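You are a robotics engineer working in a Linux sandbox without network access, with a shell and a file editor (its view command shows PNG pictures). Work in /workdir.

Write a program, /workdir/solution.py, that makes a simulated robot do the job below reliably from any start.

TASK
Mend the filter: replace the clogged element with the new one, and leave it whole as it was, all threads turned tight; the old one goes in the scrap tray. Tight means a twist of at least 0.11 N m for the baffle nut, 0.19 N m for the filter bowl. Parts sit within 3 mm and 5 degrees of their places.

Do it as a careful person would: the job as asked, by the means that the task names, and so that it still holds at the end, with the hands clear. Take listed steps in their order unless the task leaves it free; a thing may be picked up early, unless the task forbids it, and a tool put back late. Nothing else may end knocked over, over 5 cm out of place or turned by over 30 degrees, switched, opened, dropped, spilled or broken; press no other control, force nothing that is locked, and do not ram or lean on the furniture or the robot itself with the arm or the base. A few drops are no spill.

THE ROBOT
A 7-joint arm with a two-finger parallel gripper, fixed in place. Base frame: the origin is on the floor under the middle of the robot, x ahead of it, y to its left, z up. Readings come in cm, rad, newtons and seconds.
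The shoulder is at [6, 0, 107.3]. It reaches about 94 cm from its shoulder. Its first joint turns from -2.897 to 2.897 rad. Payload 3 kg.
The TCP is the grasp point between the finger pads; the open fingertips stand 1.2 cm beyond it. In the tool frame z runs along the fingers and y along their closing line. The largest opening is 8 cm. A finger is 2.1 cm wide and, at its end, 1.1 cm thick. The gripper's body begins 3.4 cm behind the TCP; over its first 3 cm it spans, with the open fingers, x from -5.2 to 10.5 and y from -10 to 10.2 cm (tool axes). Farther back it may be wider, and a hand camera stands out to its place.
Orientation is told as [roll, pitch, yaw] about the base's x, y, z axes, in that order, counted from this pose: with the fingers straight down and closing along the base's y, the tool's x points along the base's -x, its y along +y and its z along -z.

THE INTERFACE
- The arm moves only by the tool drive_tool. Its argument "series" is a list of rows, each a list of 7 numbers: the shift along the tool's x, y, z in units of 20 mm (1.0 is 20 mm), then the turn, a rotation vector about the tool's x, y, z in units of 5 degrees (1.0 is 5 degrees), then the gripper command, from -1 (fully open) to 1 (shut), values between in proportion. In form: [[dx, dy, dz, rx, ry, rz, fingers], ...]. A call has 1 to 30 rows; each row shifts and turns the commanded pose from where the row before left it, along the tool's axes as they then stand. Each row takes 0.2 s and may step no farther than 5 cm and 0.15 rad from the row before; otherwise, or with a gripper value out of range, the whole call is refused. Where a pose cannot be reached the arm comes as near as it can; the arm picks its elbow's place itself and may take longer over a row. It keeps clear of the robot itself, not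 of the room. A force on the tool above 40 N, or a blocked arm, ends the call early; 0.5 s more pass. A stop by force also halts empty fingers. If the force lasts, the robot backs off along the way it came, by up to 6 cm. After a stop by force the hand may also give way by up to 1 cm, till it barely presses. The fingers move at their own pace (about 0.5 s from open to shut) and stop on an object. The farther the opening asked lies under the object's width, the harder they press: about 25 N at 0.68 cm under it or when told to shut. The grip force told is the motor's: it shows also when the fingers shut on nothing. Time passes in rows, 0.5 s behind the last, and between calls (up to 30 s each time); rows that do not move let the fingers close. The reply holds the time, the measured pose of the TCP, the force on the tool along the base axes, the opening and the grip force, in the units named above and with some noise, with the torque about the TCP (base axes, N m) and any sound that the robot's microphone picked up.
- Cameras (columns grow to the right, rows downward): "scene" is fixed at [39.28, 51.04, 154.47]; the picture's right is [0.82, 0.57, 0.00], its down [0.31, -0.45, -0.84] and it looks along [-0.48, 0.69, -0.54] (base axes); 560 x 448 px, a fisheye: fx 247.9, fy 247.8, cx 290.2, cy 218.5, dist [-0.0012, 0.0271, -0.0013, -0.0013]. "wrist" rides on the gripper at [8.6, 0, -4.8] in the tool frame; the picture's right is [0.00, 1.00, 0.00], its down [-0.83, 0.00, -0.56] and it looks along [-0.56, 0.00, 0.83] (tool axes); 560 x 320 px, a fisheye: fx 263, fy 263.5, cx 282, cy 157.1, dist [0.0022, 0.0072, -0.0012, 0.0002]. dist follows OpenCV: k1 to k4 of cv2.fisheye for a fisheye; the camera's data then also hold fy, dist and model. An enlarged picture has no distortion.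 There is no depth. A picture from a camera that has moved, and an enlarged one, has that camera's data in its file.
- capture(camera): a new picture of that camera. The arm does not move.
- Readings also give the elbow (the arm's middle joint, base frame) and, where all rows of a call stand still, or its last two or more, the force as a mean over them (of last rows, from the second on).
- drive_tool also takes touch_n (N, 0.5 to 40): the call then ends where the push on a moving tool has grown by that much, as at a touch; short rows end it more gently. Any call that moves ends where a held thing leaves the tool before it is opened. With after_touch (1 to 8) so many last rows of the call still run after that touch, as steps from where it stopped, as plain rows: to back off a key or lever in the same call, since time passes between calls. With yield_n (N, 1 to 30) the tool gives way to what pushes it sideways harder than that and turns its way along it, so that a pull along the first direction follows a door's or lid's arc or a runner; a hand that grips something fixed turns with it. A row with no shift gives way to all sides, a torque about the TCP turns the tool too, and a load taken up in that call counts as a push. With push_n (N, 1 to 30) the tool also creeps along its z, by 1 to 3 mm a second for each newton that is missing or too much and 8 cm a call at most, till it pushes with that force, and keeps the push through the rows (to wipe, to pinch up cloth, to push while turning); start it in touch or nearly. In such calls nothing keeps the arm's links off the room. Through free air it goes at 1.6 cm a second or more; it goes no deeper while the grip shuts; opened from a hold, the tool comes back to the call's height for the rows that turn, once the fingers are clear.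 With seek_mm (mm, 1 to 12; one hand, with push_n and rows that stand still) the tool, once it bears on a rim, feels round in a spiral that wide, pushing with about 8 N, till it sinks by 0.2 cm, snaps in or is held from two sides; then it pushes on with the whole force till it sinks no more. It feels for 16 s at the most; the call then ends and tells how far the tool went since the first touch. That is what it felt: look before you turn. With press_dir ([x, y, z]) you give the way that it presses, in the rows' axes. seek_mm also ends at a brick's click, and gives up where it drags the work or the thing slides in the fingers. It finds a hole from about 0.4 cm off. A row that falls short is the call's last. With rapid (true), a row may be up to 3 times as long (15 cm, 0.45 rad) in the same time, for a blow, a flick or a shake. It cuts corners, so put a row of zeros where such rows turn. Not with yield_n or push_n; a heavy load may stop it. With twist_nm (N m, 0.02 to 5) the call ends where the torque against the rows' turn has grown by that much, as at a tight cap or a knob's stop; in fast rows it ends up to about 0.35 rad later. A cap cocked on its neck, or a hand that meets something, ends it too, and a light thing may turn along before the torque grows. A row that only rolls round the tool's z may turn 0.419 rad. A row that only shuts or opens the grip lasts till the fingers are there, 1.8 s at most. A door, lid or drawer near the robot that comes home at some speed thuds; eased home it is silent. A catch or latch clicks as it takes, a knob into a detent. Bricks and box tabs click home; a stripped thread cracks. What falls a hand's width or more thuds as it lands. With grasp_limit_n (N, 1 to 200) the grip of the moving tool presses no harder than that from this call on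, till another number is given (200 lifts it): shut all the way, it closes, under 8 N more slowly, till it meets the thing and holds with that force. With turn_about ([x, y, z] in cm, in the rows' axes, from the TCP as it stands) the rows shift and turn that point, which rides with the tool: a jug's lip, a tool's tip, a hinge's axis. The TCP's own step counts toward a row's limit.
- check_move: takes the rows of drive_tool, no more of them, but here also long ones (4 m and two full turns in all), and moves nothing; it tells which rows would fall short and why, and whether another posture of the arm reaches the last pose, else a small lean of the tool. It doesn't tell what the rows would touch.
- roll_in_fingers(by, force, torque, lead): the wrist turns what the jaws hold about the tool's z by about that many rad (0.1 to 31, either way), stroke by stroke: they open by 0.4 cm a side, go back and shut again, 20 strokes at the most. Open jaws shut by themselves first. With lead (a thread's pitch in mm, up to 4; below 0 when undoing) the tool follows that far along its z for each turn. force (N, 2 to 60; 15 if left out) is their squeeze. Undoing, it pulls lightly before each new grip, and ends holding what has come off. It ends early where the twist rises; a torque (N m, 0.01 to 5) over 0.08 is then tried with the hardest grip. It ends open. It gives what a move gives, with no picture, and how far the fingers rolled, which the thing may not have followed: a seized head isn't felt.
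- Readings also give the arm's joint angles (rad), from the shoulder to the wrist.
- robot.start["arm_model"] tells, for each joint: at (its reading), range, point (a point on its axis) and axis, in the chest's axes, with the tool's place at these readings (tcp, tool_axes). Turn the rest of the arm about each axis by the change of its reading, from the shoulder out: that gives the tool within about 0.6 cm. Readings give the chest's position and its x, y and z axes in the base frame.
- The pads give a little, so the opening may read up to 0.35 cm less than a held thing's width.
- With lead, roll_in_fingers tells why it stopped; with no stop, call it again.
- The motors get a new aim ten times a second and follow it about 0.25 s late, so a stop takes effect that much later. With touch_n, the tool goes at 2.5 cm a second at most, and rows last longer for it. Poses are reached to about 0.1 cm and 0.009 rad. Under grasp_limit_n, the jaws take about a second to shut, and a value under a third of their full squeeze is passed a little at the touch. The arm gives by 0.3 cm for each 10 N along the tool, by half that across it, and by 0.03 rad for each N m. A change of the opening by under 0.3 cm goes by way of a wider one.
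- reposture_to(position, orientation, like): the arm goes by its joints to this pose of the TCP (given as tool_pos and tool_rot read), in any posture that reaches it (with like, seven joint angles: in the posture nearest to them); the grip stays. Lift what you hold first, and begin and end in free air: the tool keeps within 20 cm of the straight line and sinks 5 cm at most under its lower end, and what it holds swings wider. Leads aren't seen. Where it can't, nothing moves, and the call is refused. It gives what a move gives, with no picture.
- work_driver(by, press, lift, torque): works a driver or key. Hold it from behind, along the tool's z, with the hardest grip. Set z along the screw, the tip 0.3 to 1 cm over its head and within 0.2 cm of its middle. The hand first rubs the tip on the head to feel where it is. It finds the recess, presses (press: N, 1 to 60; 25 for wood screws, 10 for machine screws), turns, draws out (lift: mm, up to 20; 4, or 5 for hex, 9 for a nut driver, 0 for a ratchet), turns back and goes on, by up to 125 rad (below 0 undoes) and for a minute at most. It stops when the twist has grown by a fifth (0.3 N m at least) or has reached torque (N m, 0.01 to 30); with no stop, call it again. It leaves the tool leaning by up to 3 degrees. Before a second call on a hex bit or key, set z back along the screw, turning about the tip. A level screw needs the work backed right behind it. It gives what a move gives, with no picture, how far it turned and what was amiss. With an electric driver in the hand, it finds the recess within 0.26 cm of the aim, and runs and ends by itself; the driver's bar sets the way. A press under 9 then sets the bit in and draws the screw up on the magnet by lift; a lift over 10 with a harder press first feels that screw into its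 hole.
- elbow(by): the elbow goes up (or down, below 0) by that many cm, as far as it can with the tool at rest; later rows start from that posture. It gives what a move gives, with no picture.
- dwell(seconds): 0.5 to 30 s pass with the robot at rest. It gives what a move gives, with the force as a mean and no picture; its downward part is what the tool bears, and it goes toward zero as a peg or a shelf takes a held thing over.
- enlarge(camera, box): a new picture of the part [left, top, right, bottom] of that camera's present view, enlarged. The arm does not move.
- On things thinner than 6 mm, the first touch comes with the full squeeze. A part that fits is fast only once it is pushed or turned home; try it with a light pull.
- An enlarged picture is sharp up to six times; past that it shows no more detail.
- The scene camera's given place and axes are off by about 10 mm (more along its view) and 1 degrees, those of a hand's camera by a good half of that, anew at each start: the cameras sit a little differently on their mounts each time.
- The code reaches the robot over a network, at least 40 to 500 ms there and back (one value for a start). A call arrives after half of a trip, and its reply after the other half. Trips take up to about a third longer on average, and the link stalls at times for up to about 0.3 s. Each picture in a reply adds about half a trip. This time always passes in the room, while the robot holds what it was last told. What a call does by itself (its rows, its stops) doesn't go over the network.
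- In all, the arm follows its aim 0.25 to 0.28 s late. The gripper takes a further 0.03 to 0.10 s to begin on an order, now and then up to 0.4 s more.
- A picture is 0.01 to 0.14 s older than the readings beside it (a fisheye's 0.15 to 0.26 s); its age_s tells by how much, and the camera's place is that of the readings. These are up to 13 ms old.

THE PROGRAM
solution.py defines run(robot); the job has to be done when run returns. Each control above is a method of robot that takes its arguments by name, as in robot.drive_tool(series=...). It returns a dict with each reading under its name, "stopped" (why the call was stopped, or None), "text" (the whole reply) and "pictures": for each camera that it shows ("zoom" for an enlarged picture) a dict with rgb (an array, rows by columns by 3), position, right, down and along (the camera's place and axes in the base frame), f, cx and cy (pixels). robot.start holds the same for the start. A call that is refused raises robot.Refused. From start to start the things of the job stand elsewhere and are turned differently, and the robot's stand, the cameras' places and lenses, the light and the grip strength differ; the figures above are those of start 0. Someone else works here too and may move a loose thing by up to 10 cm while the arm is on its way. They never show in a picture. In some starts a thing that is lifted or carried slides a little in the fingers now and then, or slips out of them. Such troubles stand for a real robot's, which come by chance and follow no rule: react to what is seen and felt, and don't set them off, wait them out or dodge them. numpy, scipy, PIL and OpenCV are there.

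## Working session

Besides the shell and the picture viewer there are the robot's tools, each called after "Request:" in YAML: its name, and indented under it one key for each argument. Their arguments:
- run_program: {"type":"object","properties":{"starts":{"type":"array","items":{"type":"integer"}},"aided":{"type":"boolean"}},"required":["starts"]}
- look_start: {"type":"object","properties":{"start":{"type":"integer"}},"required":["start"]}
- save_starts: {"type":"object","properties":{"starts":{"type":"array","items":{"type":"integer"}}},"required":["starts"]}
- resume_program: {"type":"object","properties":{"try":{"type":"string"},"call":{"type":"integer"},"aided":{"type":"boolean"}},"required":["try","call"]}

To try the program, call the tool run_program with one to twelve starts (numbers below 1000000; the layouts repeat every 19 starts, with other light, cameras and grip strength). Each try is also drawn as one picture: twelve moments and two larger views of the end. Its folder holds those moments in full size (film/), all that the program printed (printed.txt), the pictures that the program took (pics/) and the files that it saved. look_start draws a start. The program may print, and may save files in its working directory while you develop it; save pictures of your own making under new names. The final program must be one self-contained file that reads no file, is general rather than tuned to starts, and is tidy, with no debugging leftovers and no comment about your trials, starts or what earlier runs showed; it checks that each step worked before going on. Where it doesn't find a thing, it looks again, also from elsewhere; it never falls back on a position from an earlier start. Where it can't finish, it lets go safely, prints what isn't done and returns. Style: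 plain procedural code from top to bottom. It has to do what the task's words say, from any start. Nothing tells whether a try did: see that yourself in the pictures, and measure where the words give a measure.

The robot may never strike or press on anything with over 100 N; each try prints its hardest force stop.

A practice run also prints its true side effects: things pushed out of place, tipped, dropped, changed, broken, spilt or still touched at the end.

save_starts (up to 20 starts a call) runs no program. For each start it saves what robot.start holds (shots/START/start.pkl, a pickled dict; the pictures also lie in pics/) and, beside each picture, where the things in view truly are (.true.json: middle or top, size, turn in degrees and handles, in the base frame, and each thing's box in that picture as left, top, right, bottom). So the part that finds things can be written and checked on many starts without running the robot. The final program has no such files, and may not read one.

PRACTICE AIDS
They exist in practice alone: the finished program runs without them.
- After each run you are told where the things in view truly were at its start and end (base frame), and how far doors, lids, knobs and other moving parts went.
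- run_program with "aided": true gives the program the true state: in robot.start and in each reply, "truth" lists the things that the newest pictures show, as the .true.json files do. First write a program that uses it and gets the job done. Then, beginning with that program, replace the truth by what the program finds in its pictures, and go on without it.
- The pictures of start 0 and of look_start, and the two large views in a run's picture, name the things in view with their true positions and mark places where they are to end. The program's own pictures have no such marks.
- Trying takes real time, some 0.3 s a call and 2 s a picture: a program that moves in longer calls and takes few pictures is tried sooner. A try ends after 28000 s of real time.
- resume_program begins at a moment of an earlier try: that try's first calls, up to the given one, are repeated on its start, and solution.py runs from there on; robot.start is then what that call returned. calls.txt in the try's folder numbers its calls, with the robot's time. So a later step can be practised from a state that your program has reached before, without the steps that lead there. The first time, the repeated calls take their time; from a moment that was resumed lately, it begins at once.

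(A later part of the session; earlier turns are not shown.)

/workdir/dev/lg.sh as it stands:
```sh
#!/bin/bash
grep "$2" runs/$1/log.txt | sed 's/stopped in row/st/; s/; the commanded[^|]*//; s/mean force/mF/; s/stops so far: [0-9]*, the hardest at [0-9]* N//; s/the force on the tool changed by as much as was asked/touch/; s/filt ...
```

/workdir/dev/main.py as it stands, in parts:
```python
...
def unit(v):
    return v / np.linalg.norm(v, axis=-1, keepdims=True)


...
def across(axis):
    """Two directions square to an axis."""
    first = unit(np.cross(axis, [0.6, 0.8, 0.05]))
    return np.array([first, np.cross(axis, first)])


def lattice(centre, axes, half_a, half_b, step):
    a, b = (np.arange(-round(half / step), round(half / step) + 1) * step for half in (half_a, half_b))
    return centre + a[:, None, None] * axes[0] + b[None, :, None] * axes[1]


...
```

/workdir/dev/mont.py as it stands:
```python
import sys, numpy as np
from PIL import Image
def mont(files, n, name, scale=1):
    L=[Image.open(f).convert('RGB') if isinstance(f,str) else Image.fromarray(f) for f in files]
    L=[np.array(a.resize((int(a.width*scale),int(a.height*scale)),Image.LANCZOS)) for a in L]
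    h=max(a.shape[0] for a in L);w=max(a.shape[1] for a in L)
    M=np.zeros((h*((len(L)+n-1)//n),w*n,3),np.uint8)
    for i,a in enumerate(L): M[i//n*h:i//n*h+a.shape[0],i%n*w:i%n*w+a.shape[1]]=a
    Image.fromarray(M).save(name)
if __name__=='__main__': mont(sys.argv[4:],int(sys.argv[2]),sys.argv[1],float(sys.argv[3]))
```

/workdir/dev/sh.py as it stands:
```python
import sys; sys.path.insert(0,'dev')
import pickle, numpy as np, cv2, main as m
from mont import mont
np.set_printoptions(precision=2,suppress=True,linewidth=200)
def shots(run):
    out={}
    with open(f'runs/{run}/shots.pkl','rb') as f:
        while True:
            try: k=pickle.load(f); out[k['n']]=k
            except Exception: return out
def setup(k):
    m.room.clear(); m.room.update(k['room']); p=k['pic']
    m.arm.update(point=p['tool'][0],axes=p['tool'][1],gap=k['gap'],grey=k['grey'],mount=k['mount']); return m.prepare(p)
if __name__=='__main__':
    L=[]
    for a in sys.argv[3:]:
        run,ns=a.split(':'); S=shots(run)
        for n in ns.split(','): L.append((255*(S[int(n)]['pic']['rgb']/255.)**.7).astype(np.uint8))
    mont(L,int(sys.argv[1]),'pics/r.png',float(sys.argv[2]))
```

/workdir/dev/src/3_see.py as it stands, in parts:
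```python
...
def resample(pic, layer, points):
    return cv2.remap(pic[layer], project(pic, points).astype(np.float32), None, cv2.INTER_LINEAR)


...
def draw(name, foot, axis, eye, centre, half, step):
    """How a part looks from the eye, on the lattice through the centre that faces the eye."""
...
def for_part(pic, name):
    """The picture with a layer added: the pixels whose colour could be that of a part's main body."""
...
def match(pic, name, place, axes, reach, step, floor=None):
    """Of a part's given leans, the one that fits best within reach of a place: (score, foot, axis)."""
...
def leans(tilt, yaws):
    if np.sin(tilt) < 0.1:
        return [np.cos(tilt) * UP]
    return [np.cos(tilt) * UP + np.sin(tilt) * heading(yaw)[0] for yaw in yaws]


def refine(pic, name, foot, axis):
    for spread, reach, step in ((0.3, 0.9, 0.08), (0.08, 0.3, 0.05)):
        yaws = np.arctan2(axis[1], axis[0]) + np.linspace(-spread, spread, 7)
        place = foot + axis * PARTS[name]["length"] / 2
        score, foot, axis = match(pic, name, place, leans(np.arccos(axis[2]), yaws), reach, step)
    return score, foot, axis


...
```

Request:
run_program:
  starts: [2,7,16,13,1,3,5,12]
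  aided: true

```text
start 2: the program ran to its end; ended at 694 s after 429 calls; force stops 0; side effects: none; picture: runs/015_start2/film.png
truly, at the start (base frame, cm): new element middle [43.3, 54.8, 76.0], turned 174.0 degrees; baffle nut middle [55.9, 55.9, 84.5], turned -45.0 degrees; filter bowl middle [55.9, 55.9, 84.2], turned -45.0 degrees; clogged element middle [55.9, 55.9, 81.6], turned -45.0 degrees; scrap tray top [75.7, 37.5, 74.5], turned -45.0 degrees
truly, at the end (base frame, cm): new element middle [55.9, 55.8, 81.6], turned -162.0 degrees; baffle nut middle [55.9, 55.9, 84.5], turned -178.0 degrees; filter bowl middle [55.9, 55.9, 84.2], turned 162.0 degrees; clogged element middle [75.7, 37.5, 76.5], turned -48.0 degrees; scrap tray top [75.7, 37.5, 74.5], turned -45.0 degrees; scrap tray middle [75.7, 37.5, 75.5], turned -45.0 degrees; leaflet middle [70.0, 75.2, 87.3], turned -33.0 degrees
The filter is mended.

start 7: the program ran to its end; ended at 455 s after 330 calls; force stops 0; side effects: none; picture: runs/015_start7/film.png
truly, at the start (base frame, cm): new element middle [26.3, 81.5, 76.0], turned -25.0 degrees; baffle nut middle [34.6, 55.9, 84.5], turned -45.0 degrees; filter bowl middle [34.6, 55.9, 84.2], turned -45.0 degrees; clogged element middle [34.6, 55.9, 81.6], turned -45.0 degrees; scrap tray top [54.4, 37.5, 74.5], turned -45.0 degrees
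truly, at the end (base frame, cm): new element middle [23.9, 83.3, 75.4], turned 55.0 degrees; baffle nut middle [35.2, 38.7, 74.9], turned 88.0 degrees; filter bowl middle [21.9, 65.8, 78.6], turned 24.0 degrees; clogged element middle [54.7, 37.6, 76.5], turned -51.0 degrees; scrap tray top [54.4, 37.5, 74.5], turned -45.0 degrees; scrap tray middle [54.4, 37.5, 75.5], turned -45.0 degrees
baffle nut: the baffle nut slipped out of the fingers
new element: the new element slipped out of the fingers
new element: there is no way to grasp the new element where it lies
new element: there is no way to grasp the new element where it lies
new element: there is no way to grasp the new element where it lies
new element: there is no way to grasp the new element where it lies
Not done: put the new element in; screw the baffle nut tight; screw the bowl tight

start 16: the program ran to its end; ended at 1279 s after 844 calls; force stops 0; side effects: none; picture: runs/015_start16/film.png
truly, at the start (base frame, cm): new element middle [35.8, 81.9, 76.0], turned -84.0 degrees; baffle nut middle [41.7, 62.9, 84.5], turned -45.0 degrees; filter bowl middle [41.7, 62.9, 84.2], turned -45.0 degrees; clogged element middle [41.7, 62.9, 81.6], turned -45.0 degrees; scrap tray top [61.5, 44.5, 74.5], turned -45.0 degrees
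truly, at the end (base frame, cm): new element middle [33.2, 54.7, 76.0], turned 31.0 degrees; baffle nut middle [41.8, 46.0, 74.9], turned 104.0 degrees; filter bowl middle [24.7, 63.0, 78.6], turned 23.0 degrees; clogged element middle [61.7, 44.3, 76.5], turned -48.0 degrees; scrap tray top [61.5, 44.5, 74.5], turned -45.0 degrees; scrap tray middle [61.5, 44.5, 75.5], turned -45.0 degrees; leaflet middle [74.9, 83.5, 87.3], turned -41.0 degrees
new element: the new element could not be stood up
new element: the new element could not be stood up
new element: the new element could not be stood up
new element: the new element could not be stood up
new element: the new element could not be stood up
Not done: put the new element in; screw the baffle nut tight; screw the bowl tight

start 13: the program ran to its end; ended at 748 s after 466 calls; force stops 0; side effects: none; picture: runs/015_start13/film.png
truly, at the start (base frame, cm): new element middle [40.8, 58.9, 76.0], turned 87.0 degrees; baffle nut middle [41.7, 48.8, 84.5], turned -45.0 degrees; filter bowl middle [41.7, 48.8, 84.2], turned -45.0 degrees; clogged element middle [41.7, 48.8, 81.6], turned -45.0 degrees; scrap tray top [61.5, 30.4, 74.5], turned -45.0 degrees
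truly, at the end (base frame, cm): new element middle [41.8, 48.8, 81.6], turned 68.0 degrees; baffle nut middle [41.7, 48.8, 84.5], turned 115.0 degrees; filter bowl middle [41.7, 48.8, 84.2], turned 160.0 degrees; clogged element middle [61.5, 30.5, 76.5], turned -59.0 degrees; scrap tray top [61.5, 30.4, 74.5], turned -45.0 degrees; scrap tray middle [61.5, 30.4, 75.5], turned -45.0 degrees
The filter is mended.

start 1: the program ran to its end; ended at 903 s after 311 calls; force stops 0; side effects: none; picture: runs/015_start1/film.png
truly, at the start (base frame, cm): new element middle [82.6, 12.9, 76.0], turned -36.0 degrees; baffle nut middle [69.0, 10.0, 84.5], turned -90.0 degrees; filter bowl middle [69.0, 10.0, 84.2], turned -90.0 degrees; clogged element middle [69.0, 10.0, 81.6], turned -90.0 degrees; scrap tray top [70.0, -17.0, 74.5], turned -90.0 degrees; scrap tray middle [70.0, -17.0, 75.5], turned -90.0 degrees
truly, at the end (base frame, cm): new element middle [82.6, 12.9, 76.0], turned -36.0 degrees; baffle nut middle [69.0, 10.0, 84.5], turned -90.0 degrees; filter bowl middle [50.3, -1.6, 76.6], turned 38.0 degrees; clogged element middle [69.0, 10.0, 81.6], turned -90.0 degrees; scrap tray top [70.0, -17.0, 74.5], turned -90.0 degrees; leaflet middle [99.3, 15.8, 87.3], turned -89.0 degrees; scrap tray middle [70.0, -17.0, 75.5], turned -90.0 degrees
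filter bowl: dropped for practice
filter bowl: the filter bowl is not on the filter
filter bowl: the filter bowl is not on the filter
filter bowl: the filter bowl is not on the filter
filter bowl: the filter bowl is not on the filter
Not done: take the bowl off; take the baffle nut off; take the clogged element out; put the new element in; screw the baffle nut tight; screw the bowl tight; put the clogged element in the scrap tray

start 3: the program ran to its end; ended at 995 s after 552 calls; force stops 0; side effects: none; picture: runs/015_start3/film.png
truly, at the start (base frame, cm): new element middle [30.9, 56.3, 76.0], turned -117.0 degrees; baffle nut middle [45.3, 52.3, 84.5], turned -45.0 degrees; filter bowl middle [45.3, 52.3, 84.2], turned -45.0 degrees; clogged element middle [45.3, 52.3, 81.6], turned -45.0 degrees; scrap tray top [65.1, 33.9, 74.5], turned -45.0 degrees; scrap tray middle [65.1, 33.9, 75.5], turned -45.0 degrees
truly, at the end (base frame, cm): new element middle [45.3, 52.3, 81.6], turned 120.0 degrees; baffle nut middle [45.3, 52.3, 84.5], turned 149.0 degrees; filter bowl middle [45.3, 52.3, 84.2], turned 32.0 degrees; clogged element middle [66.7, 32.7, 75.9], turned 61.0 degrees; scrap tray top [65.1, 34.0, 74.5], turned -45.0 degrees; scrap tray middle [65.1, 34.0, 75.5], turned -45.0 degrees
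filter bowl: dropped for practice
baffle nut: dropped for practice
clogged element: dropped for practice
new element: dropped for practice
The filter is mended.

start 5: the program ran to its end; ended at 505 s after 342 calls; force stops 0; side effects: none; picture: runs/015_start5/film.png
truly, at the start (base frame, cm): new element middle [35.7, 59.8, 76.0], turned -95.0 degrees; baffle nut middle [45.3, 66.5, 84.5], turned -45.0 degrees; filter bowl middle [45.3, 66.5, 84.2], turned -45.0 degrees; clogged element middle [45.3, 66.5, 81.6], turned -45.0 degrees; scrap tray top [65.1, 48.1, 74.5], turned -45.0 degrees
truly, at the end (base frame, cm): new element middle [35.2, 59.9, 76.0], turned -85.0 degrees; baffle nut middle [32.8, 63.9, 74.9], turned 162.0 degrees; filter bowl middle [38.5, 57.2, 78.6], turned -35.0 degrees; clogged element middle [65.5, 47.5, 76.5], turned -50.0 degrees; scrap tray top [65.1, 48.1, 74.5], turned -45.0 degrees; scrap tray middle [65.1, 48.1, 75.5], turned -45.0 degrees
filter bowl: dropped for practice
baffle nut: dropped for practice
clogged element: dropped for practice
new element: there is no way to grasp the new element where it lies
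new element: there is no way to grasp the new element where it lies
new element: there is no way to grasp the new element where it lies
new element: there is no way to grasp the new element where it lies
new element: there is no way to grasp the new element where it lies
Not done: put the new element in; screw the baffle nut tight; screw the bowl tight

start 12: the program ran to its end; ended at 525 s after 341 calls; force stops 0; side effects: none; picture: runs/015_start12/film.png
truly, at the start (base frame, cm): new element middle [55.8, 61.2, 76.0], turned 10.0 degrees; baffle nut middle [48.8, 48.8, 84.5], turned -45.0 degrees; filter bowl middle [48.8, 48.8, 84.2], turned -45.0 degrees; clogged element middle [48.8, 48.8, 81.6], turned -45.0 degrees; scrap tray top [68.6, 30.4, 74.5], turned -45.0 degrees
truly, at the end (base frame, cm): new element middle [46.8, 41.7, 75.4], turned 35.0 degrees; baffle nut middle [32.9, 49.5, 74.9], turned -67.0 degrees; filter bowl middle [42.2, 35.5, 76.6], turned -60.0 degrees; clogged element middle [68.1, 30.2, 76.5], turned 107.0 degrees; scrap tray top [68.6, 30.4, 74.5], turned -45.0 degrees; scrap tray middle [68.6, 30.4, 75.5], turned -45.0 degrees; leaflet middle [77.3, 65.1, 87.3], turned -55.0 degrees
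filter bowl: dropped for practice
baffle nut: dropped for practice
clogged element: dropped for practice
new element: dropped for practice
new element: there is no way to grasp the new element where it lies
new element: there is no way to grasp the new element where it lies
new element: there is no way to grasp the new element where it lies
new element: there is no way to grasp the new element where it lies
Not done: put the new element in; screw the baffle nut tight; screw the bowl tight
```

```bash
cd /workdir; echo S7; grep -B7 -A2 "left the tool\|slipped" runs/015_start7/log.txt | grep "^   \." | cut -c1-270 | sed 's/   \. //' | head -24; grep "SEE" runs/015_start7/log.txt | tail -5 | cut -c1-200; echo S16; grep -v "^   \." runs/015_start16/log.txt | sed -n '/fetch/,$p' | head -22 | cut -c1-200; echo S1; grep SEE runs/015_start1/log.txt | head -12 | cut -c1-200
```

```text
S7
293.60 move<is_fast<unscrew p [34.65 55.89 86.43] r [-0.    0.   -2.59] F [-0.3 -0.6 -0.1] Mz 0.01 g 2.34 34.50   | off [0.05 0.02 0.73] est [0.02 0.   0.7 ] tilt 0 yaw 86.00
294.40 move<is_fast<unscrew p [34.78 56.   86.65] r [-0.    0.   -2.59] F [ 0.6  0.9 -0.5] Mz 0.00 g 2.34 33.70   | off [0.02 0.01 0.75] est [0.02 0.   0.7 ] tilt 0 yaw 86.00
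295.60 move<take_off<attempt p [34.64 55.94 87.41] r [-0.    0.   -2.59] F [ 0.2 -1.2  0.6] Mz -0.01 g 2.34 33.90   | off [-0.   -0.07  0.71] est [0.02 0.   0.7 ] tilt 0 yaw 86.00
297.60 move<travel<travel p [34.6  55.92 88.11] r [-0.    0.   -2.59] F [ 0.  -0.1  0.5] Mz 0.02 g 2.34 34.10   | off [-0.01  0.02  0.71] est [0.02 0.   0.7 ] tilt 0 yaw 86.00
299.60 move<travel<travel p [34.45 38.94 87.93] r [ 0.   -0.   -2.35] F [0.4 0.1 0.6] Mz 0.00 g 2.34 34.20   | off [0.01 0.06 0.73] est [0.02 0.   0.7 ] tilt 0 yaw 100.00
300.90 move<travel<travel p [34.56 38.9  78.94] r [ 0.   -0.   -2.35] F [ 0.1 -0.2 -0.5] Mz -0.03 g 0.88 0.10   | off [0.24 0.52 3.94] est [0.02 0.   0.7 ] tilt 2 yaw 88.00
302.40 set_fingers<clear_hand<attempt p [34.56 38.89 78.94] r [ 0.   -0.   -2.35] F [ 0.2 -0.9  0.5] Mz -0.02 g 5.00 0.00  
389.30 move<settle<pick p [26.41 81.53 85.41] r [ 0.   -0.55  1.85] F [-0.8  0.5  0.2] Mz 0.01 g 4.61 0.10  
395.40 move<pick<fetch p [26.34 81.63 76.92] r [ 0.   -0.55  1.85] F [-0.3  0.6 -0.3] Mz 0.00 g 4.61 0.10  
396.80 set_fingers<take_hold<pick p [26.36 81.63 76.89] r [ 0.   -0.55  1.85] F [ 0.6  0.6 -0.4] Mz 0.05 g 2.68 33.90  
398.40 move<pick<fetch p [26.47 81.57 78.4 ] r [ 0.   -0.55  1.85] F [ 0.  -0.3 -0.2] Mz 0.01 g 2.68 34.50   | off [ 0.48 -0.01  0.64] est [0.58 0.   0.64] tilt 0 yaw -26.00
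401.40 move<travel<travel p [26.19 81.61 88.63] r [ 0.   -0.55  1.85] F [ 0.1 -0.7  0. ] Mz -0.01 g 0.00 26.30 STOP stopped in row 5: the held thing left the tool; the commanded pose is now the measured one  | off [ 4.97  1.74 12.47] est [0.58 0.   0.64] tilt 90 ya
403.00 set_fingers<clear_hand<attempt p [26.19 81.61 88.63] r [ 0.   -0.55  1.85] F [-0.8  0.   0.4] Mz -0.03 g 5.00 0.00  
 SEE 412.00 pic 20 new element rad 35 cpu 3.72 OK scores [(0.82, 90), (0.81, 90), (0.81, 90), (0.81, 90)] at [23.95 83.2  75.44] yaw 147.26 err [ 0.05 -0.1   0.04] true tilt 90 55.00
 SEE 420.90 pic 21 new element rad 35 cpu 3.39 OK scores [(0.78, 90), (0.78, 90), (0.78, 90), (0.78, 90)] at [23.98 83.15 75.44] yaw 147.01 err [ 0.08 -0.15  0.04] true tilt 90 55.00
 SEE 429.40 pic 22 new element rad 35 cpu 3.90 OK scores [(0.81, 90), (0.81, 90), (0.81, 90), (0.81, 90)] at [23.92 83.18 75.44] yaw 147.01 err [ 0.02 -0.12  0.04] true tilt 90 55.00
 SEE 438.40 pic 23 new element rad 35 cpu 3.46 OK scores [(0.82, 90), (0.82, 90), (0.82, 90), (0.82, 90)] at [24.03 83.12 75.44] yaw 147.01 err [ 0.13 -0.18  0.04] true tilt 90 55.00
 SEE 451.20 pic 25 clogged element rad 35 cpu 2.40 OK scores [(0.75, 0), (0.75, 0), (0.75, 0), (0.75, 0)] at [54.7  37.54 76.59] yaw 0.00 err [ 0.   -0.06  0.09] true tilt 0 -51.00
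S16
>> 341.70 fetch new element
>>> 341.70 pick new element
>>>> 341.70 locate new element
 SEE 349.00 pic 16 new element rad 35 cpu 4.34 OK scores [(0.82, 0), (0.82, 0), (0.82, 0), (0.82, 0)] at [35.8  81.77 76.  ] yaw 0.00 err [-0.   -0.13  0.  ] true tilt 0 -84.00
>>>> 349.00 plan_grasp new element
  = plan_grasp (array([35.8 , 81.77, 77.1 ]), np.float64(1.4831363979971781), np.float64(-0.54), np.float64(4.598544724380768))
>>>> 358.40 still_there new element
 NEAR pic 17 new element 0.75 err [-0.01 -0.05  0.  ]
  = still_there True
>>> 369.40 put_down
>>> 382.60 pick new element
>>>> 382.60 locate new element
 SEE 388.70 pic 18 new element rad 35 cpu 5.23 OK scores [(0.82, 0), (0.82, 0), (0.36, 90), (0.35, 90)] at [33.23 54.45 76.  ] yaw 0.00 err [ 0.03 -0.05  0.  ] true tilt 0 -71.00
>>>> 388.70 plan_grasp new element
  = plan_grasp (array([33.23, 54.45, 77.1 ]), np.float64(1.6306369909840819), np.float64(-0.36), np.float64(4.554891079821128))
>>>> 398.70 still_there new element
 NEAR pic 19 new element 0.77 err [ 0.07 -0.11  0.  ]
  = still_there True
>>> 408.90 put_down
>>> 417.70 pick new element
>>>> 417.70 locate new element
 SEE 422.70 pic 20 new element rad 35 cpu 4.54 OK scores [(0.84, 0), (0.84, 0), (0.35, 90), (0.35, 90)] at [33.23 54.51 76.  ] yaw 0.00 err [ 0.03 -0.09  0.  ] true tilt 0 -67.00
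S1
 SEE 53.70 pic 11 new element rad 35 cpu 4.45 NONE scores []
 SEE 63.90 pic 12 new element rad 35 cpu 4.13 OK scores [(0.8, 0), (0.8, 0), (0.41, 90), (0.41, 90)] at [82.69 12.72 75.98] yaw 0.00 err [ 0.09 -0.18 -0.02] true tilt 0 -36.00
 SEE 73.70 pic 13 new element rad 3 cpu 0.50 OK scores [(0.76, 0), (0.28, 90)] at [82.68 12.81 75.98] yaw 0.00 err [ 0.08 -0.09 -0.02] true tilt 0 -36.00
 SEE 194.00 pic 14 filter bowl rad 35 cpu 13.95 NONE scores [(0.49, 94), (0.4, 94), (0.4, 94), (0.4, 94)] at [50.08 -1.72 76.59] yaw -141.53 err [-0.22 -0.12 -0.01] true tilt 94 38.00
 SEE 213.80 pic 15 filter bowl rad 35 cpu 17.61 NONE scores [(0.45, 94), (0.45, 94), (0.45, 94), (0.36, 94)] at [50.2  -1.64 76.59] yaw -143.06 err [-0.1  -0.04 -0.01] true tilt 94 38.00
 SEE 236.90 pic 16 filter bowl rad 35 cpu 16.04 NONE scores [(0.54, 94), (0.54, 94), (0.54, 94), (0.38, 94)] at [50.21 -1.75 76.59] yaw -141.53 err [-0.09 -0.15 -0.01] true tilt 94 38.00
 SEE 258.70 pic 17 filter bowl rad 35 cpu 20.04 OK scores [(0.61, 94), (0.6, 94), (0.6, 94), (0.6, 94)] at [50.01 -1.3  76.59] yaw -144.20 err [-0.29  0.3  -0.01] true tilt 94 38.00
 SEE 282.90 pic 18 filter bowl rad 3 cpu 0.97 NONE scores [(0.54, 94), (0.16, 0)] at [50.08 -1.62 76.59] yaw -141.53 err [-0.22 -0.02 -0.01] true tilt 94 38.00
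 SEE 296.40 pic 19 filter bowl rad 35 cpu 12.25 OK scores [(0.57, 94), (0.57, 94), (0.57, 94), (0.57, 94)] at [50.51 -1.54 76.58] yaw -138.47 err [ 0.21  0.06 -0.02] true tilt 94 38.00
 SEE 313.20 pic 20 filter bowl rad 3 cpu 0.97 NONE scores [(0.52, 94), (0.33, 0)] at [50.33 -1.6  76.59] yaw -140.00 err [ 0.03 -0.   -0.01] true tilt 94 38.00
 SEE 321.30 pic 21 filter bowl rad 35 cpu 4.99 NONE scores []
 SEE 331.90 pic 22 filter bowl rad 35 cpu 13.25 NONE scores [(0.51, 94), (0.51, 94), (0.51, 94), (0.38, 94)] at [50.14 -1.77 76.59] yaw -141.53 err [-0.16 -0.17 -0.01] true tilt 94 38.00
```

```bash
cd /workdir; for s in 3 5 12; do echo S$s; grep "SEE\|NEAR\|= plan\|DROP\|= off" runs/015_start$s/log.txt | sed 's/clogged element/old/; s/new element/new/; s/baffle nut/nut/; s/filter bowl/bowl/; s/np.float64//g; s/rad.*cpu [0-9.]*//; s/ at \[.*err/ err/' | sed 's/\(\.[0-9][0-9]\)[0-9]*/\1/g' | cut -c1-150 | awk '!/plan_grasp/ || 1' | head -$([ $s = 3 ] && echo 48 || echo 13); done
```

```text
S3
 SEE 48.60 pic 11 new  OK scores [(0.85, 0), (0.84, 0), (0.47, 90), (0.32, 90)] err [ 0.11 -0.04 -0.08] true tilt 0 -117.00
 SEE 59.60 pic 12 new  OK scores [(0.88, 0), (0.35, 90)] err [ 0.12 -0.06 -0.08] true tilt 0 -117.00
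DROP bowl
 SEE 167.50 pic 13 bowl  OK scores [(0.56, 0), (0.56, 0), (0.55, 0), (0.26, 94)] err [-0.01 -0.13 -0.08] true tilt 0 -96.00
DROP nut
 SEE 351.50 pic 14 nut  OK scores [(0.79, 0), (0.79, 0), (0.79, 0), (0.62, 180)] err [ 0.05  0.01 -0.03] true tilt 0 47.00
DROP old
 SEE 409.70 pic 16 old  OK scores [(0.89, 90), (0.89, 90), (0.89, 90), (0.5, 0)] err [ 0.02 -0.12 -0.1 ] true tilt 90 -15.00
 SEE 415.70 pic 17 old  OK scores [(0.87, 90), (0.45, 0)] err [ 0.05 -0.11 -0.1 ] true tilt 90 -15.00
 SEE 426.10 pic 19 old  OK scores [(0.86, 90), (0.85, 90), (0.42, 0), (0.42, 0)] err [ 0.01 -0.15 -0.1 ] true tilt 90 -15.00
 SEE 432.60 pic 20 old  OK scores [(0.84, 90), (0.84, 90), (0.43, 0), (0.43, 0)] err [ 0.05 -0.12 -0.1 ] true tilt 90 -15.00
  = plan_grasp (array([42.25, 70.64, 75.56]), (4.43), (0.09), (4.57))
 NEAR pic 21 old 0.73 err [-0.12 -0.07 -0.1 ]
 SEE 482.20 pic 23 old  OK scores [(0.77, 90), (0.76, 90), (0.76, 90), (0.31, 0)] err [-0.05 -0.21 -0.03] true tilt 90 61.00
 SEE 490.40 pic 24 new  OK scores [(0.87, 0), (0.86, 0), (0.35, 90), (0.35, 90)] err [ 0.13 -0.1  -0.08] true tilt 0 -117.00
  = plan_grasp (array([31.03, 56.2 , 76.72]), (1.93), (0.0), (4.59))
 NEAR pic 25 new 0.74 err [ 0.14  0.02 -0.08]
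DROP new
 SEE 532.90 pic 26 new  OK scores [(0.9, 90), (0.89, 90), (0.89, 90), (0.88, 90)] err [ 0.11 -0.19 -0.08] true tilt 90 -135.00
  = plan_grasp (array([37.38, 60.34, 75.86]), (2.41), (0.80), (4.59))
 NEAR pic 27 new 0.99 err [ 0.11  0.01 -0.08]
 SEE 575.60 pic 28 new  OK scores [(0.88, 0), (0.88, 0), (0.34, 90), (0.34, 90)] err [ 0.06 -0.08 -0.08] true tilt 0 169.00
  = plan_grasp (array([33.96, 63.42, 76.72]), (1.41), (0.0), (4.59))
 NEAR pic 29 new 0.71 err [ 0.06 -0.08 -0.08]
  = off_seat 0.12
 SEE 631.30 pic 32 nut  OK scores [(0.8, 0), (0.8, 0), (0.62, 180), (0.59, 107)] err [ 0.06 -0.04 -0.03] true tilt 0 47.00
  = plan_grasp (array([35.16, 48.86, 75.87]), (2.60), (0.54), (5.18))
 NEAR pic 33 nut 0.77 err [ 0.04  0.08 -0.03]
 SEE 676.30 pic 34 nut  OK scores [(0.77, 0), (0.77, 0), (0.62, 180), (0.56, 107)] err [ 0.07  0.04 -0.03] true tilt 0 48.00
  = plan_grasp (array([33.97, 63.64, 75.57]), (1.41), (0.0), (5.19))
 NEAR pic 35 nut 0.76 err [ 0.09  0.01 -0.03]
 SEE 853.40 pic 36 bowl  OK scores [(0.66, 0), (0.65, 0), (0.64, 0), (0.63, 0)] err [-0.   -0.14 -0.08] true tilt 0 -96.00
  = plan_grasp (array([35.8 , 39.36, 80.12]), (1.18), (0.0), (7.21))
 NEAR pic 37 bowl 0.57 err [ 0.06 -0.07 -0.08]
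 SEE 990.20 pic 39 old  OK scores [(0.74, 90), (0.73, 90), (0.44, 90), (0.33, 0)] err [-0.01 -0.17 -0.03] true tilt 90 61.00
S5
 SEE 41.70 pic 11 new  OK scores [(0.59, 0), (0.58, 0), (0.24, 90), (0.21, 90)] err [ 0.12 -0.1  -0.04] true tilt 0 -95.00
 SEE 50.10 pic 12 new  OK scores [(0.86, 0), (0.4, 90)] err [ 0.03 -0.13 -0.04] true tilt 0 -95.00
DROP bowl
 SEE 152.10 pic 13 bowl  OK scores [(0.63, 0), (0.63, 0), (0.61, 0), (0.33, 94)] err [ 0.03 -0.02 -0.04] true tilt 0 -35.00
DROP nut
 SEE 321.90 pic 14 nut  OK scores [(0.77, 0), (0.77, 0), (0.6, 180), (0.6, 180)] err [ 0.04 -0.01  0.01] true tilt 0 162.00
DROP old
 SEE 370.30 pic 16 old  OK scores [(0.68, 0), (0.68, 0), (0.68, 0), (0.31, 90)] err [ 0.03 -0.03 -0.04] true tilt 0 -72.00
 SEE 379.50 pic 18 old  OK scores [(0.83, 0), (0.82, 0), (0.82, 0), (0.32, 90)] err [ 0.02 -0.01 -0.04] true tilt 0 -72.00
 SEE 384.70 pic 19 old  OK scores [(0.81, 0), (0.81, 0), (0.81, 0), (0.33, 90)] err [ 0.02 -0.05 -0.04] true tilt 0 -72.00
  = plan_grasp (array([44.22, 54.35, 77.06]), (-0.87), (0.89), (4.52))
 NEAR pic 20 old 0.48 err [ 0.    0.07 -0.04]
 SEE 404.10 pic 21 old  OK scores [(0.83, 0), (0.83, 0), (0.83, 0), (0.33, 90)] err [ 0.06 -0.01 -0.04] true tilt 0 -72.00
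S12
 SEE 40.60 pic 11 new  NONE scores [(0.0, 0), (0.0, 0), (0.0, 0), (0.0, 0)] err [-11.92 -17.77   1.38] true tilt 0 10.00
 SEE 50.80 pic 12 new  OK scores [(0.81, 0), (0.81, 0), (0.81, 0), (0.81, 0)] err [ 0.08 -0.14 -0.02] true tilt 0 10.00
 SEE 58.20 pic 13 new  OK scores [(0.84, 0), (0.34, 90)] err [ 0.05 -0.07 -0.02] true tilt 0 10.00
DROP bowl
 SEE 162.40 pic 14 bowl  OK scores [(0.55, 94), (0.55, 94), (0.54, 94), (0.39, 94)] err [-0.15 -0.13 -0.01] true tilt 94 -55.00
DROP nut
 SEE 334.80 pic 15 nut  OK scores [(0.71, 0), (0.71, 0), (0.58, 180), (0.58, 180)] err [-0.02  0.03  0.03] true tilt 0 -67.00
DROP old
 SEE 381.50 pic 17 old  OK scores [(0.83, 90), (0.83, 90), (0.83, 90), (0.41, 0)] err [ 0.01 -0.1  -0.02] true tilt 90 -152.00
 SEE 392.60 pic 19 old  OK scores [(0.84, 90), (0.84, 90), (0.84, 90), (0.83, 90)] err [-0.02 -0.1  -0.02] true tilt 90 -152.00
 SEE 398.20 pic 20 old  OK scores [(0.84, 90), (0.84, 90), (0.84, 90), (0.27, 0)] err [-0.01 -0.1  -0.02] true tilt 90 -152.00
  = plan_grasp (array([32.96, 61.87, 75.92]), (2.41), (0.80), (6.55))
 NEAR pic 21 old 0.79 err [-0.01 -0.01 -0.02]
```

```bash
cd /workdir; cat > dev/t3.py <<'E'
from sh import *
L=[]
for run,n in [('015_start1',14),('015_start1',16),('015_start1',18),('015_start12',14),('015_start3',13),('015_start3',37)]:
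    k=shots(run)[n]; pic=setup(k); name=m.BOWL; t=k['truth'][name]; c=np.array(t['centre'])
    pic=m.for_part(pic,name)
    f=m.match(pic,name,c,m.leans(np.radians(t['tilt']),np.arange(0,6.28,.2)),1,.15); s,foot,axis=m.refine(pic,name,*f[1:])
    half=6.5; res=.05; pic['lin']=pic['rgb'].astype(np.float32)
    a=m.resample(pic,'lin',m.lattice(c,m.across(m.unit(c-pic['eye'])),half,half,res)); a/=np.median(a,(0,1))
    b=m.draw(name,foot,axis,pic['eye'],c,half,res); L+=[np.clip(x**.7*140,0,255).astype(np.uint8) for x in(a,b)]
mont(L,6,'pics/r.png',1.1)
E
python3 dev/t3.py
```

```text
(no output)
```

View /workdir/pics/r.png

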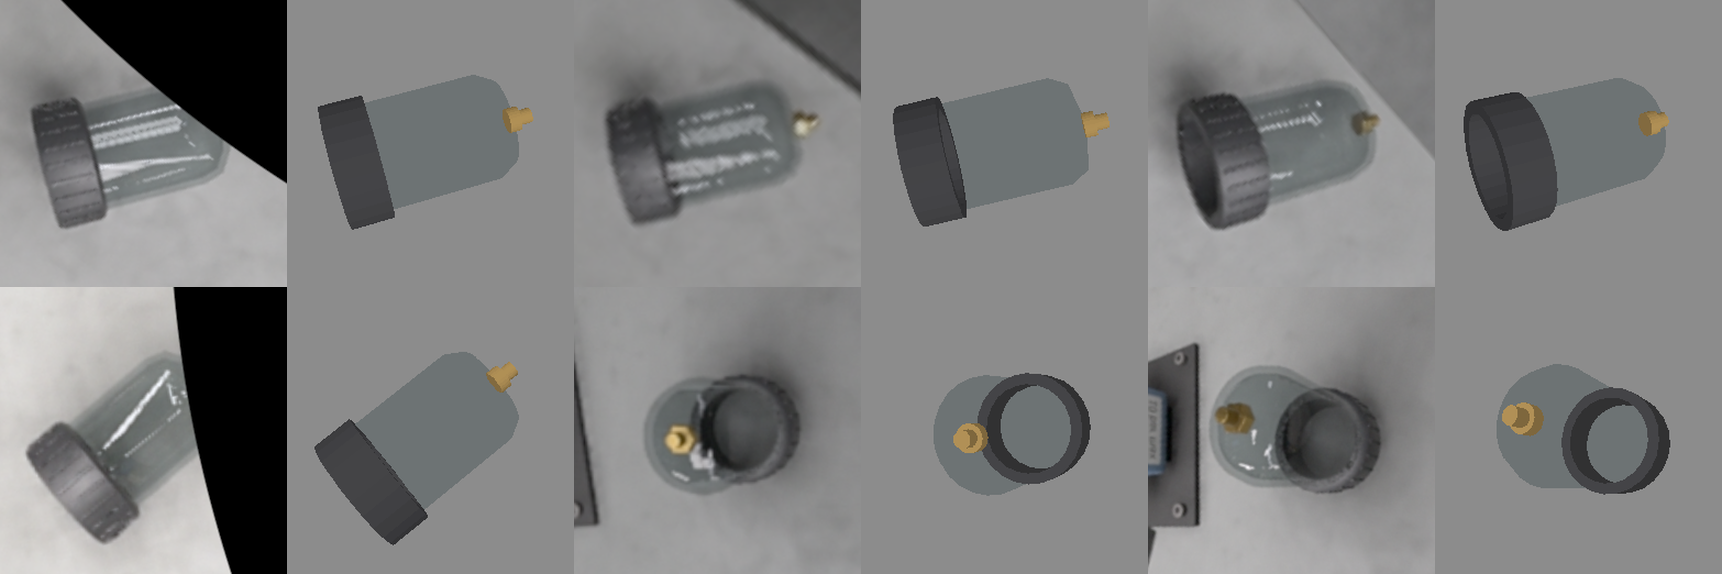

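```bash
cd /workdir; cat > dev/l.sh <<'E'
#!/bin/bash
sed 's/clogged element/old/; s/new element/new/; s/baffle nut/nut/; s/filter bowl/bowl/; s/np.float64//g; s/^   \. //; s/stopped in row [0-9]*: //; s/; the comm[^|]*//; s/the force on the tool changed by as much as was asked/touch/; s/\(\.[0-9][0-9]\)[0-9]*/\1/g; s/  */ /g; s/<attempt//; s/<mend//; s/ est \[[^]]*\]//'
E
chmod +x dev/l.sh; sed -n '/> .* screw_on baffle/,$p' runs/015_start2/log.txt | grep "screw_on\|tighten\|lower_onto" | grep -v "regrip<\|<regrip\|<fetch" | dev/l.sh | cut -c1-190 | head -64; for s in 13 3; do grep "spin<tighten\|= tighten" runs/015_start$s/log.txt | sed 's/.*Mz \([-0-9.]*\) g [0-9.]* \([0-9.]*\).*yaw \(.*\)/\1(\3)/' | tr '\n' ' '; echo; done
```

```text
> 393.10 screw_on nut
>> 414.30 lower_onto_filter nut 0.60
421.00 move<settle<lower_onto_filter p [55.89 55.72 87.94] r [-0. -0. -2.84] F [ 0.1 -0.3 -0.6] Mz 0.01 g 2.36 27.60 | off [0.01 0.02 0.54] tilt 0 yaw -164.00
421.80 move<settle<lower_onto_filter p [55.82 55.8 88.06] r [-0. -0. -2.84] F [ 0.4 0.5 -0.3] Mz -0.05 g 2.36 28.10 | off [-0.02 -0. 0.56] tilt 0 yaw -164.00
424.50 move<lower_onto_filter<screw_on p [55.84 55.85 85.77] r [ 0. 0. -2.84] F [ 0.3 2. -2.4] Mz -0.01 g 2.36 27.30 STOP touch| off [ 0.07 -0.03 0.67] tilt 0 yaw -163.00
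441.70 screw_on p [55.85 55.86 85.74] r [ 0.02 -0. -2.89] F [-10.5 -13.4 10.1] Mz -0.06 g 2.36 28.20 | off [ 0.06 -0.04 0.64] tilt 0 yaw -165.00
445.10 spin<screw_on p [55.9 55.85 85.66] r [-0.02 -0.01 -0.6 ] F [ -8.4 -10.1 3.9] Mz 0.00 g 2.36 27.80 | off [0.03 0.05 0.56] tilt 0 yaw -34.00
446.10 move<is_fast<screw_on p [55.89 55.85 85.66] r [-0.02 -0.01 -0.6 ] F [-0.2 0.1 1.7] Mz -0.03 g 2.36 27.60 STOP touch| off [0.02 0.06 0.56] tilt 0 yaw -34.00
446.90 move<is_fast<screw_on p [55.9 55.85 85.66] r [-0.02 -0.01 -0.6 ] F [-3.1 -2.2 1.1] Mz 0.01 g 2.36 28.40 | off [0.03 0.05 0.56] tilt 0 yaw -34.00
460.90 spin<screw_on p [55.87 55.87 85.79] r [ 0. 0. -0.57] F [0.6 0.9 0. ] Mz 0.01 g 2.32 27.50 | off [-0.01 0.04 0.79] tilt 0 yaw 97.00
471.80 spin<screw_on p [55.89 55.85 85.73] r [ 0. 0. -0.56] F [-0.8 -0.1 -0.3] Mz -0.01 g 2.30 27.90 | off [0.02 0.05 0.73] tilt 0 yaw -133.00
482.60 spin<screw_on p [55.89 55.84 85.67] r [ 0. -0. -0.56] F [0.8 0.7 0.6] Mz -0.03 g 2.35 28.10 | off [0.03 0.06 0.77] tilt 0 yaw -2.00
496.00 spin<screw_on p [55.9 55.85 85.62] r [-0. 0. -0.57] F [ 1.2 -3.2 1.2] Mz -0.01 g 2.33 27.60 | off [0.02 0.04 0.82] tilt 0 yaw 129.00
506.50 spin<screw_on p [55.8 55.88 85.42] r [-0. 0. -0.56] F [-2.6 -2.2 -1.7] Mz -0.02 g 2.34 28.10 | off [-0.08 0.07 0.62] tilt 0 yaw -100.00
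516.80 spin<screw_on p [55.84 55.88 85.46] r [ 0. 0. -0.56] F [-3.9 -3. 0.4] Mz 0.00 g 2.36 28.40 | off [-0.04 0.05 0.76] tilt 0 yaw 31.00
527.60 spin<screw_on p [55.85 55.87 85.33] r [-0. 0. -0.56] F [-2.7 -2.9 -0.1] Mz 0.01 g 2.29 27.80 | off [-0.03 0.06 0.73] tilt 0 yaw 162.00
537.70 spin<screw_on p [55.87 55.85 85.34] r [-0. 0. -0.56] F [-2.5 -1.8 0.4] Mz -0.02 g 2.35 28.00 | off [-0. 0.06 0.74] tilt 0 yaw -67.00
546.40 spin<screw_on p [55.88 55.82 85.31] r [ 0. -0. 1.74] F [ 1.8 0.6 -0.6] Mz 0.02 g 2.32 27.40 STOP the torque grew by the amount asked| off [-0.07 -0.03 0.81] tilt 0 yaw -162.00
>> 551.30 tighten nut
552.10 spin<tighten<screw_on p [55.87 55.86 85.31] r [0. 0. 1.3] F [-1.2 -1.1 0.7] Mz 0.03 g 2.35 27.90 | off [-0.05 -0.02 0.81] tilt 0 yaw -165.00
552.90 spin<tighten<screw_on p [55.87 55.86 85.31] r [ 0. -0. 1.25] F [-0.2 0.6 -0.4] Mz 0.05 g 2.35 28.00 | off [-0.05 -0.02 0.81] tilt 0 yaw -168.00
553.70 spin<tighten<screw_on p [55.87 55.86 85.31] r [ 0. -0. 1.2] F [-1.3 -1.5 2.4] Mz 0.11 g 2.35 28.00 | off [-0.05 -0.01 0.81] tilt 0 yaw -171.00
554.50 spin<tighten<screw_on p [55.86 55.86 85.3 ] r [ 0. -0. 1.15] F [ 0.2 -0.9 2.1] Mz 0.17 g 2.35 28.50 | off [-0.05 -0.02 0.8 ] tilt 0 yaw -173.00
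555.30 spin<tighten<screw_on p [55.86 55.86 85.3 ] r [ 0. -0. 1.1] F [ 0.4 -0.5 2.2] Mz 0.19 g 2.35 28.20 | off [-0.05 -0.02 0.8 ] tilt 0 yaw -176.00
556.10 spin<tighten<screw_on p [55.86 55.85 85.3 ] r [ 0. -0.01 1.05] F [1.3 2.4 1. ] Mz 0.27 g 2.35 28.20 | off [-0.06 -0.01 0.8 ] tilt 0 yaw -178.00
 = tighten True
557.90 set_fingers<screw_on p [55.86 55.85 85.31] r [ 0. -0.01 1.05] F [-0.3 0. 0.7] Mz -0.02 g 5.35 0.10 
558.90 move<screw_on p [55.95 55.88 91.21] r [-0. 0. 1.04] F [ 0.3 0. -0.8] Mz 0.03 g 5.35 0.10 
> 558.90 screw_on bowl
>> 589.30 lower_onto_filter bowl 0.60
598.00 move<settle<lower_onto_filter p [55.83 55.8 93.81] r [ 0. 0. -2.84] F [ 0.1 0. -0.9] Mz 0.00 g 4.82 28.30 | off [-0.03 -0.01 1.61] tilt 0 yaw 162.00
602.40 move<lower_onto_filter<screw_on p [55.75 55.82 88.4 ] r [ 0. 0. -2.84] F [0.3 0.4 0.4] Mz 0.01 g 4.82 28.00 | off [-0.05 0. 1.6 ] tilt 0 yaw 162.00
603.20 move<settle<lower_onto_filter p [55.77 55.79 88.39] r [-0.01 -0. -2.85] F [-0.7 -0.8 -0.7] Mz 0.00 g 4.82 28.40 | off [0.03 0.01 1.59] tilt 0 yaw 161.00
605.50 move<lower_onto_filter<screw_on p [55.84 55.87 86.44] r [-0. 0. -2.85] F [ 0.5 0.8 -0.3] Mz -0.07 g 4.82 27.90 STOP touch| off [ 0.07 -0.01 1.64] tilt 0 yaw 162.00
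622.70 screw_on p [55.85 55.87 86.43] r [ 0. -0.01 -2.84] F [-1.6 0.6 6.3] Mz -0.02 g 4.82 28.00 | off [ 0.07 -0.02 1.63] tilt 0 yaw 163.00
626.10 spin<screw_on p [55.87 55.85 86.32] r [ 0. 0. -0.55] F [2.6 2. 3. ] Mz -0.06 g 4.82 28.00 | off [-0. 0.06 1.62] tilt 0 yaw -66.00
627.40 move<is_fast<screw_on p [55.87 55.86 86.32] r [ 0. 0. -0.55] F [-2.7 -2.2 1.6] Mz -0.01 g 4.82 28.10 STOP touch| off [-0.01 0.05 1.62] tilt 0 yaw -66.00
628.20 move<is_fast<screw_on p [55.87 55.85 86.32] r [ 0. 0. -0.55] F [-1. -1.3 -0.1] Mz 0.00 g 4.82 27.90 | off [-0. 0.06 1.62] tilt 0 yaw -66.00
640.50 spin<screw_on p [55.82 55.87 86.1 ] r [-0. 0. -0.56] F [2.4 0.6 0.2] Mz 0.01 g 4.84 27.80 | off [-0.05 0.07 1.5 ] tilt 0 yaw 65.00
651.20 spin<screw_on p [55.87 55.84 86.12] r [-0. 0. -0.56] F [ 0.7 -0.4 1.9] Mz -0.03 g 4.86 27.90 | off [0.01 0.07 1.72] tilt 0 yaw -165.00
661.20 spin<screw_on p [55.85 55.87 85.87] r [-0. -0. -0.56] F [ 1.1 -2.6 0.1] Mz 0.00 g 4.87 28.20 | off [-0.02 0.06 1.57] tilt 0 yaw -34.00
670.70 spin<screw_on p [55.84 55.86 85.83] r [-0.01 0. 0.81] F [ 0.7 -1.8 0.7] Mz -0.06 g 4.87 28.10 STOP the torque grew by the amount asked| off [-0.07 -0.01 1.63] tilt 0 yaw 175.00
>> 676.20 tighten bowl
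677.00 spin<tighten<screw_on p [55.86 55.86 85.81] r [0. 0. 1.3] F [-0.1 -0.1 -0.4] Mz 0.23 g 4.85 28.30 | off [-0.05 -0.03 1.61] tilt 0 yaw 173.00
677.80 spin<tighten<screw_on p [55.86 55.86 85.81] r [0. 0. 1.25] F [ 0.5 0.5 -0.9] Mz 0.27 g 4.85 27.60 | off [-0.05 -0.03 1.61] tilt 0 yaw 170.00
678.60 spin<tighten<screw_on p [55.86 55.86 85.8 ] r [0. 0. 1.2] F [ 0. -0.9 -0.2] Mz 0.27 g 4.85 28.40 | off [-0.05 -0.03 1.6 ] tilt 0 yaw 167.00
679.40 spin<tighten<screw_on p [55.87 55.86 85.8 ] r [0. 0. 1.15] F [ 0.1 0.7 -0.3] Mz 0.37 g 4.85 27.90 | off [-0.05 -0.01 1.6 ] tilt 0 yaw 164.00
680.20 spin<tighten<screw_on p [55.88 55.88 85.8 ] r [0. 0. 1.11] F [-1.8 -1.1 2.2] Mz 0.35 g 4.85 27.90 | off [-0.03 -0.01 1.6 ] tilt 0 yaw 162.00
 = tighten True
681.60 set_fingers<screw_on p [55.92 55.9 85.81] r [0. 0. 1.09] F [-0.3 -0.1 -0.5] Mz -0.02 g 7.67 0.00 
682.70 move<screw_on p [55.89 55.69 91.76] r [0. 0. 1.09] F [-0.1 1.1 -0.4] Mz 0.03 g 7.67 0.00 
0.21(118.00) 0.09(117.00) 0.07(117.00) 0.21(115.00)   = tighten True 0.22(174.00) 0.25(172.00) 0.30(169.00) 0.30(166.00) 0.34(163.00) 0.32(160.00) 0.29(160.00) 0.29(160.00) 0.74(160.00)   = tighten True 
0.10(163.00) 0.10(160.00) 0.14(157.00) 0.19(154.00) 0.14(152.00) 0.27(149.00)   = tighten True 0.23(44.00) 0.32(41.00) 0.30(39.00) 0.33(36.00) 0.30(33.00) 0.85(32.00) 0.98(32.00)   = tighten True 
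```

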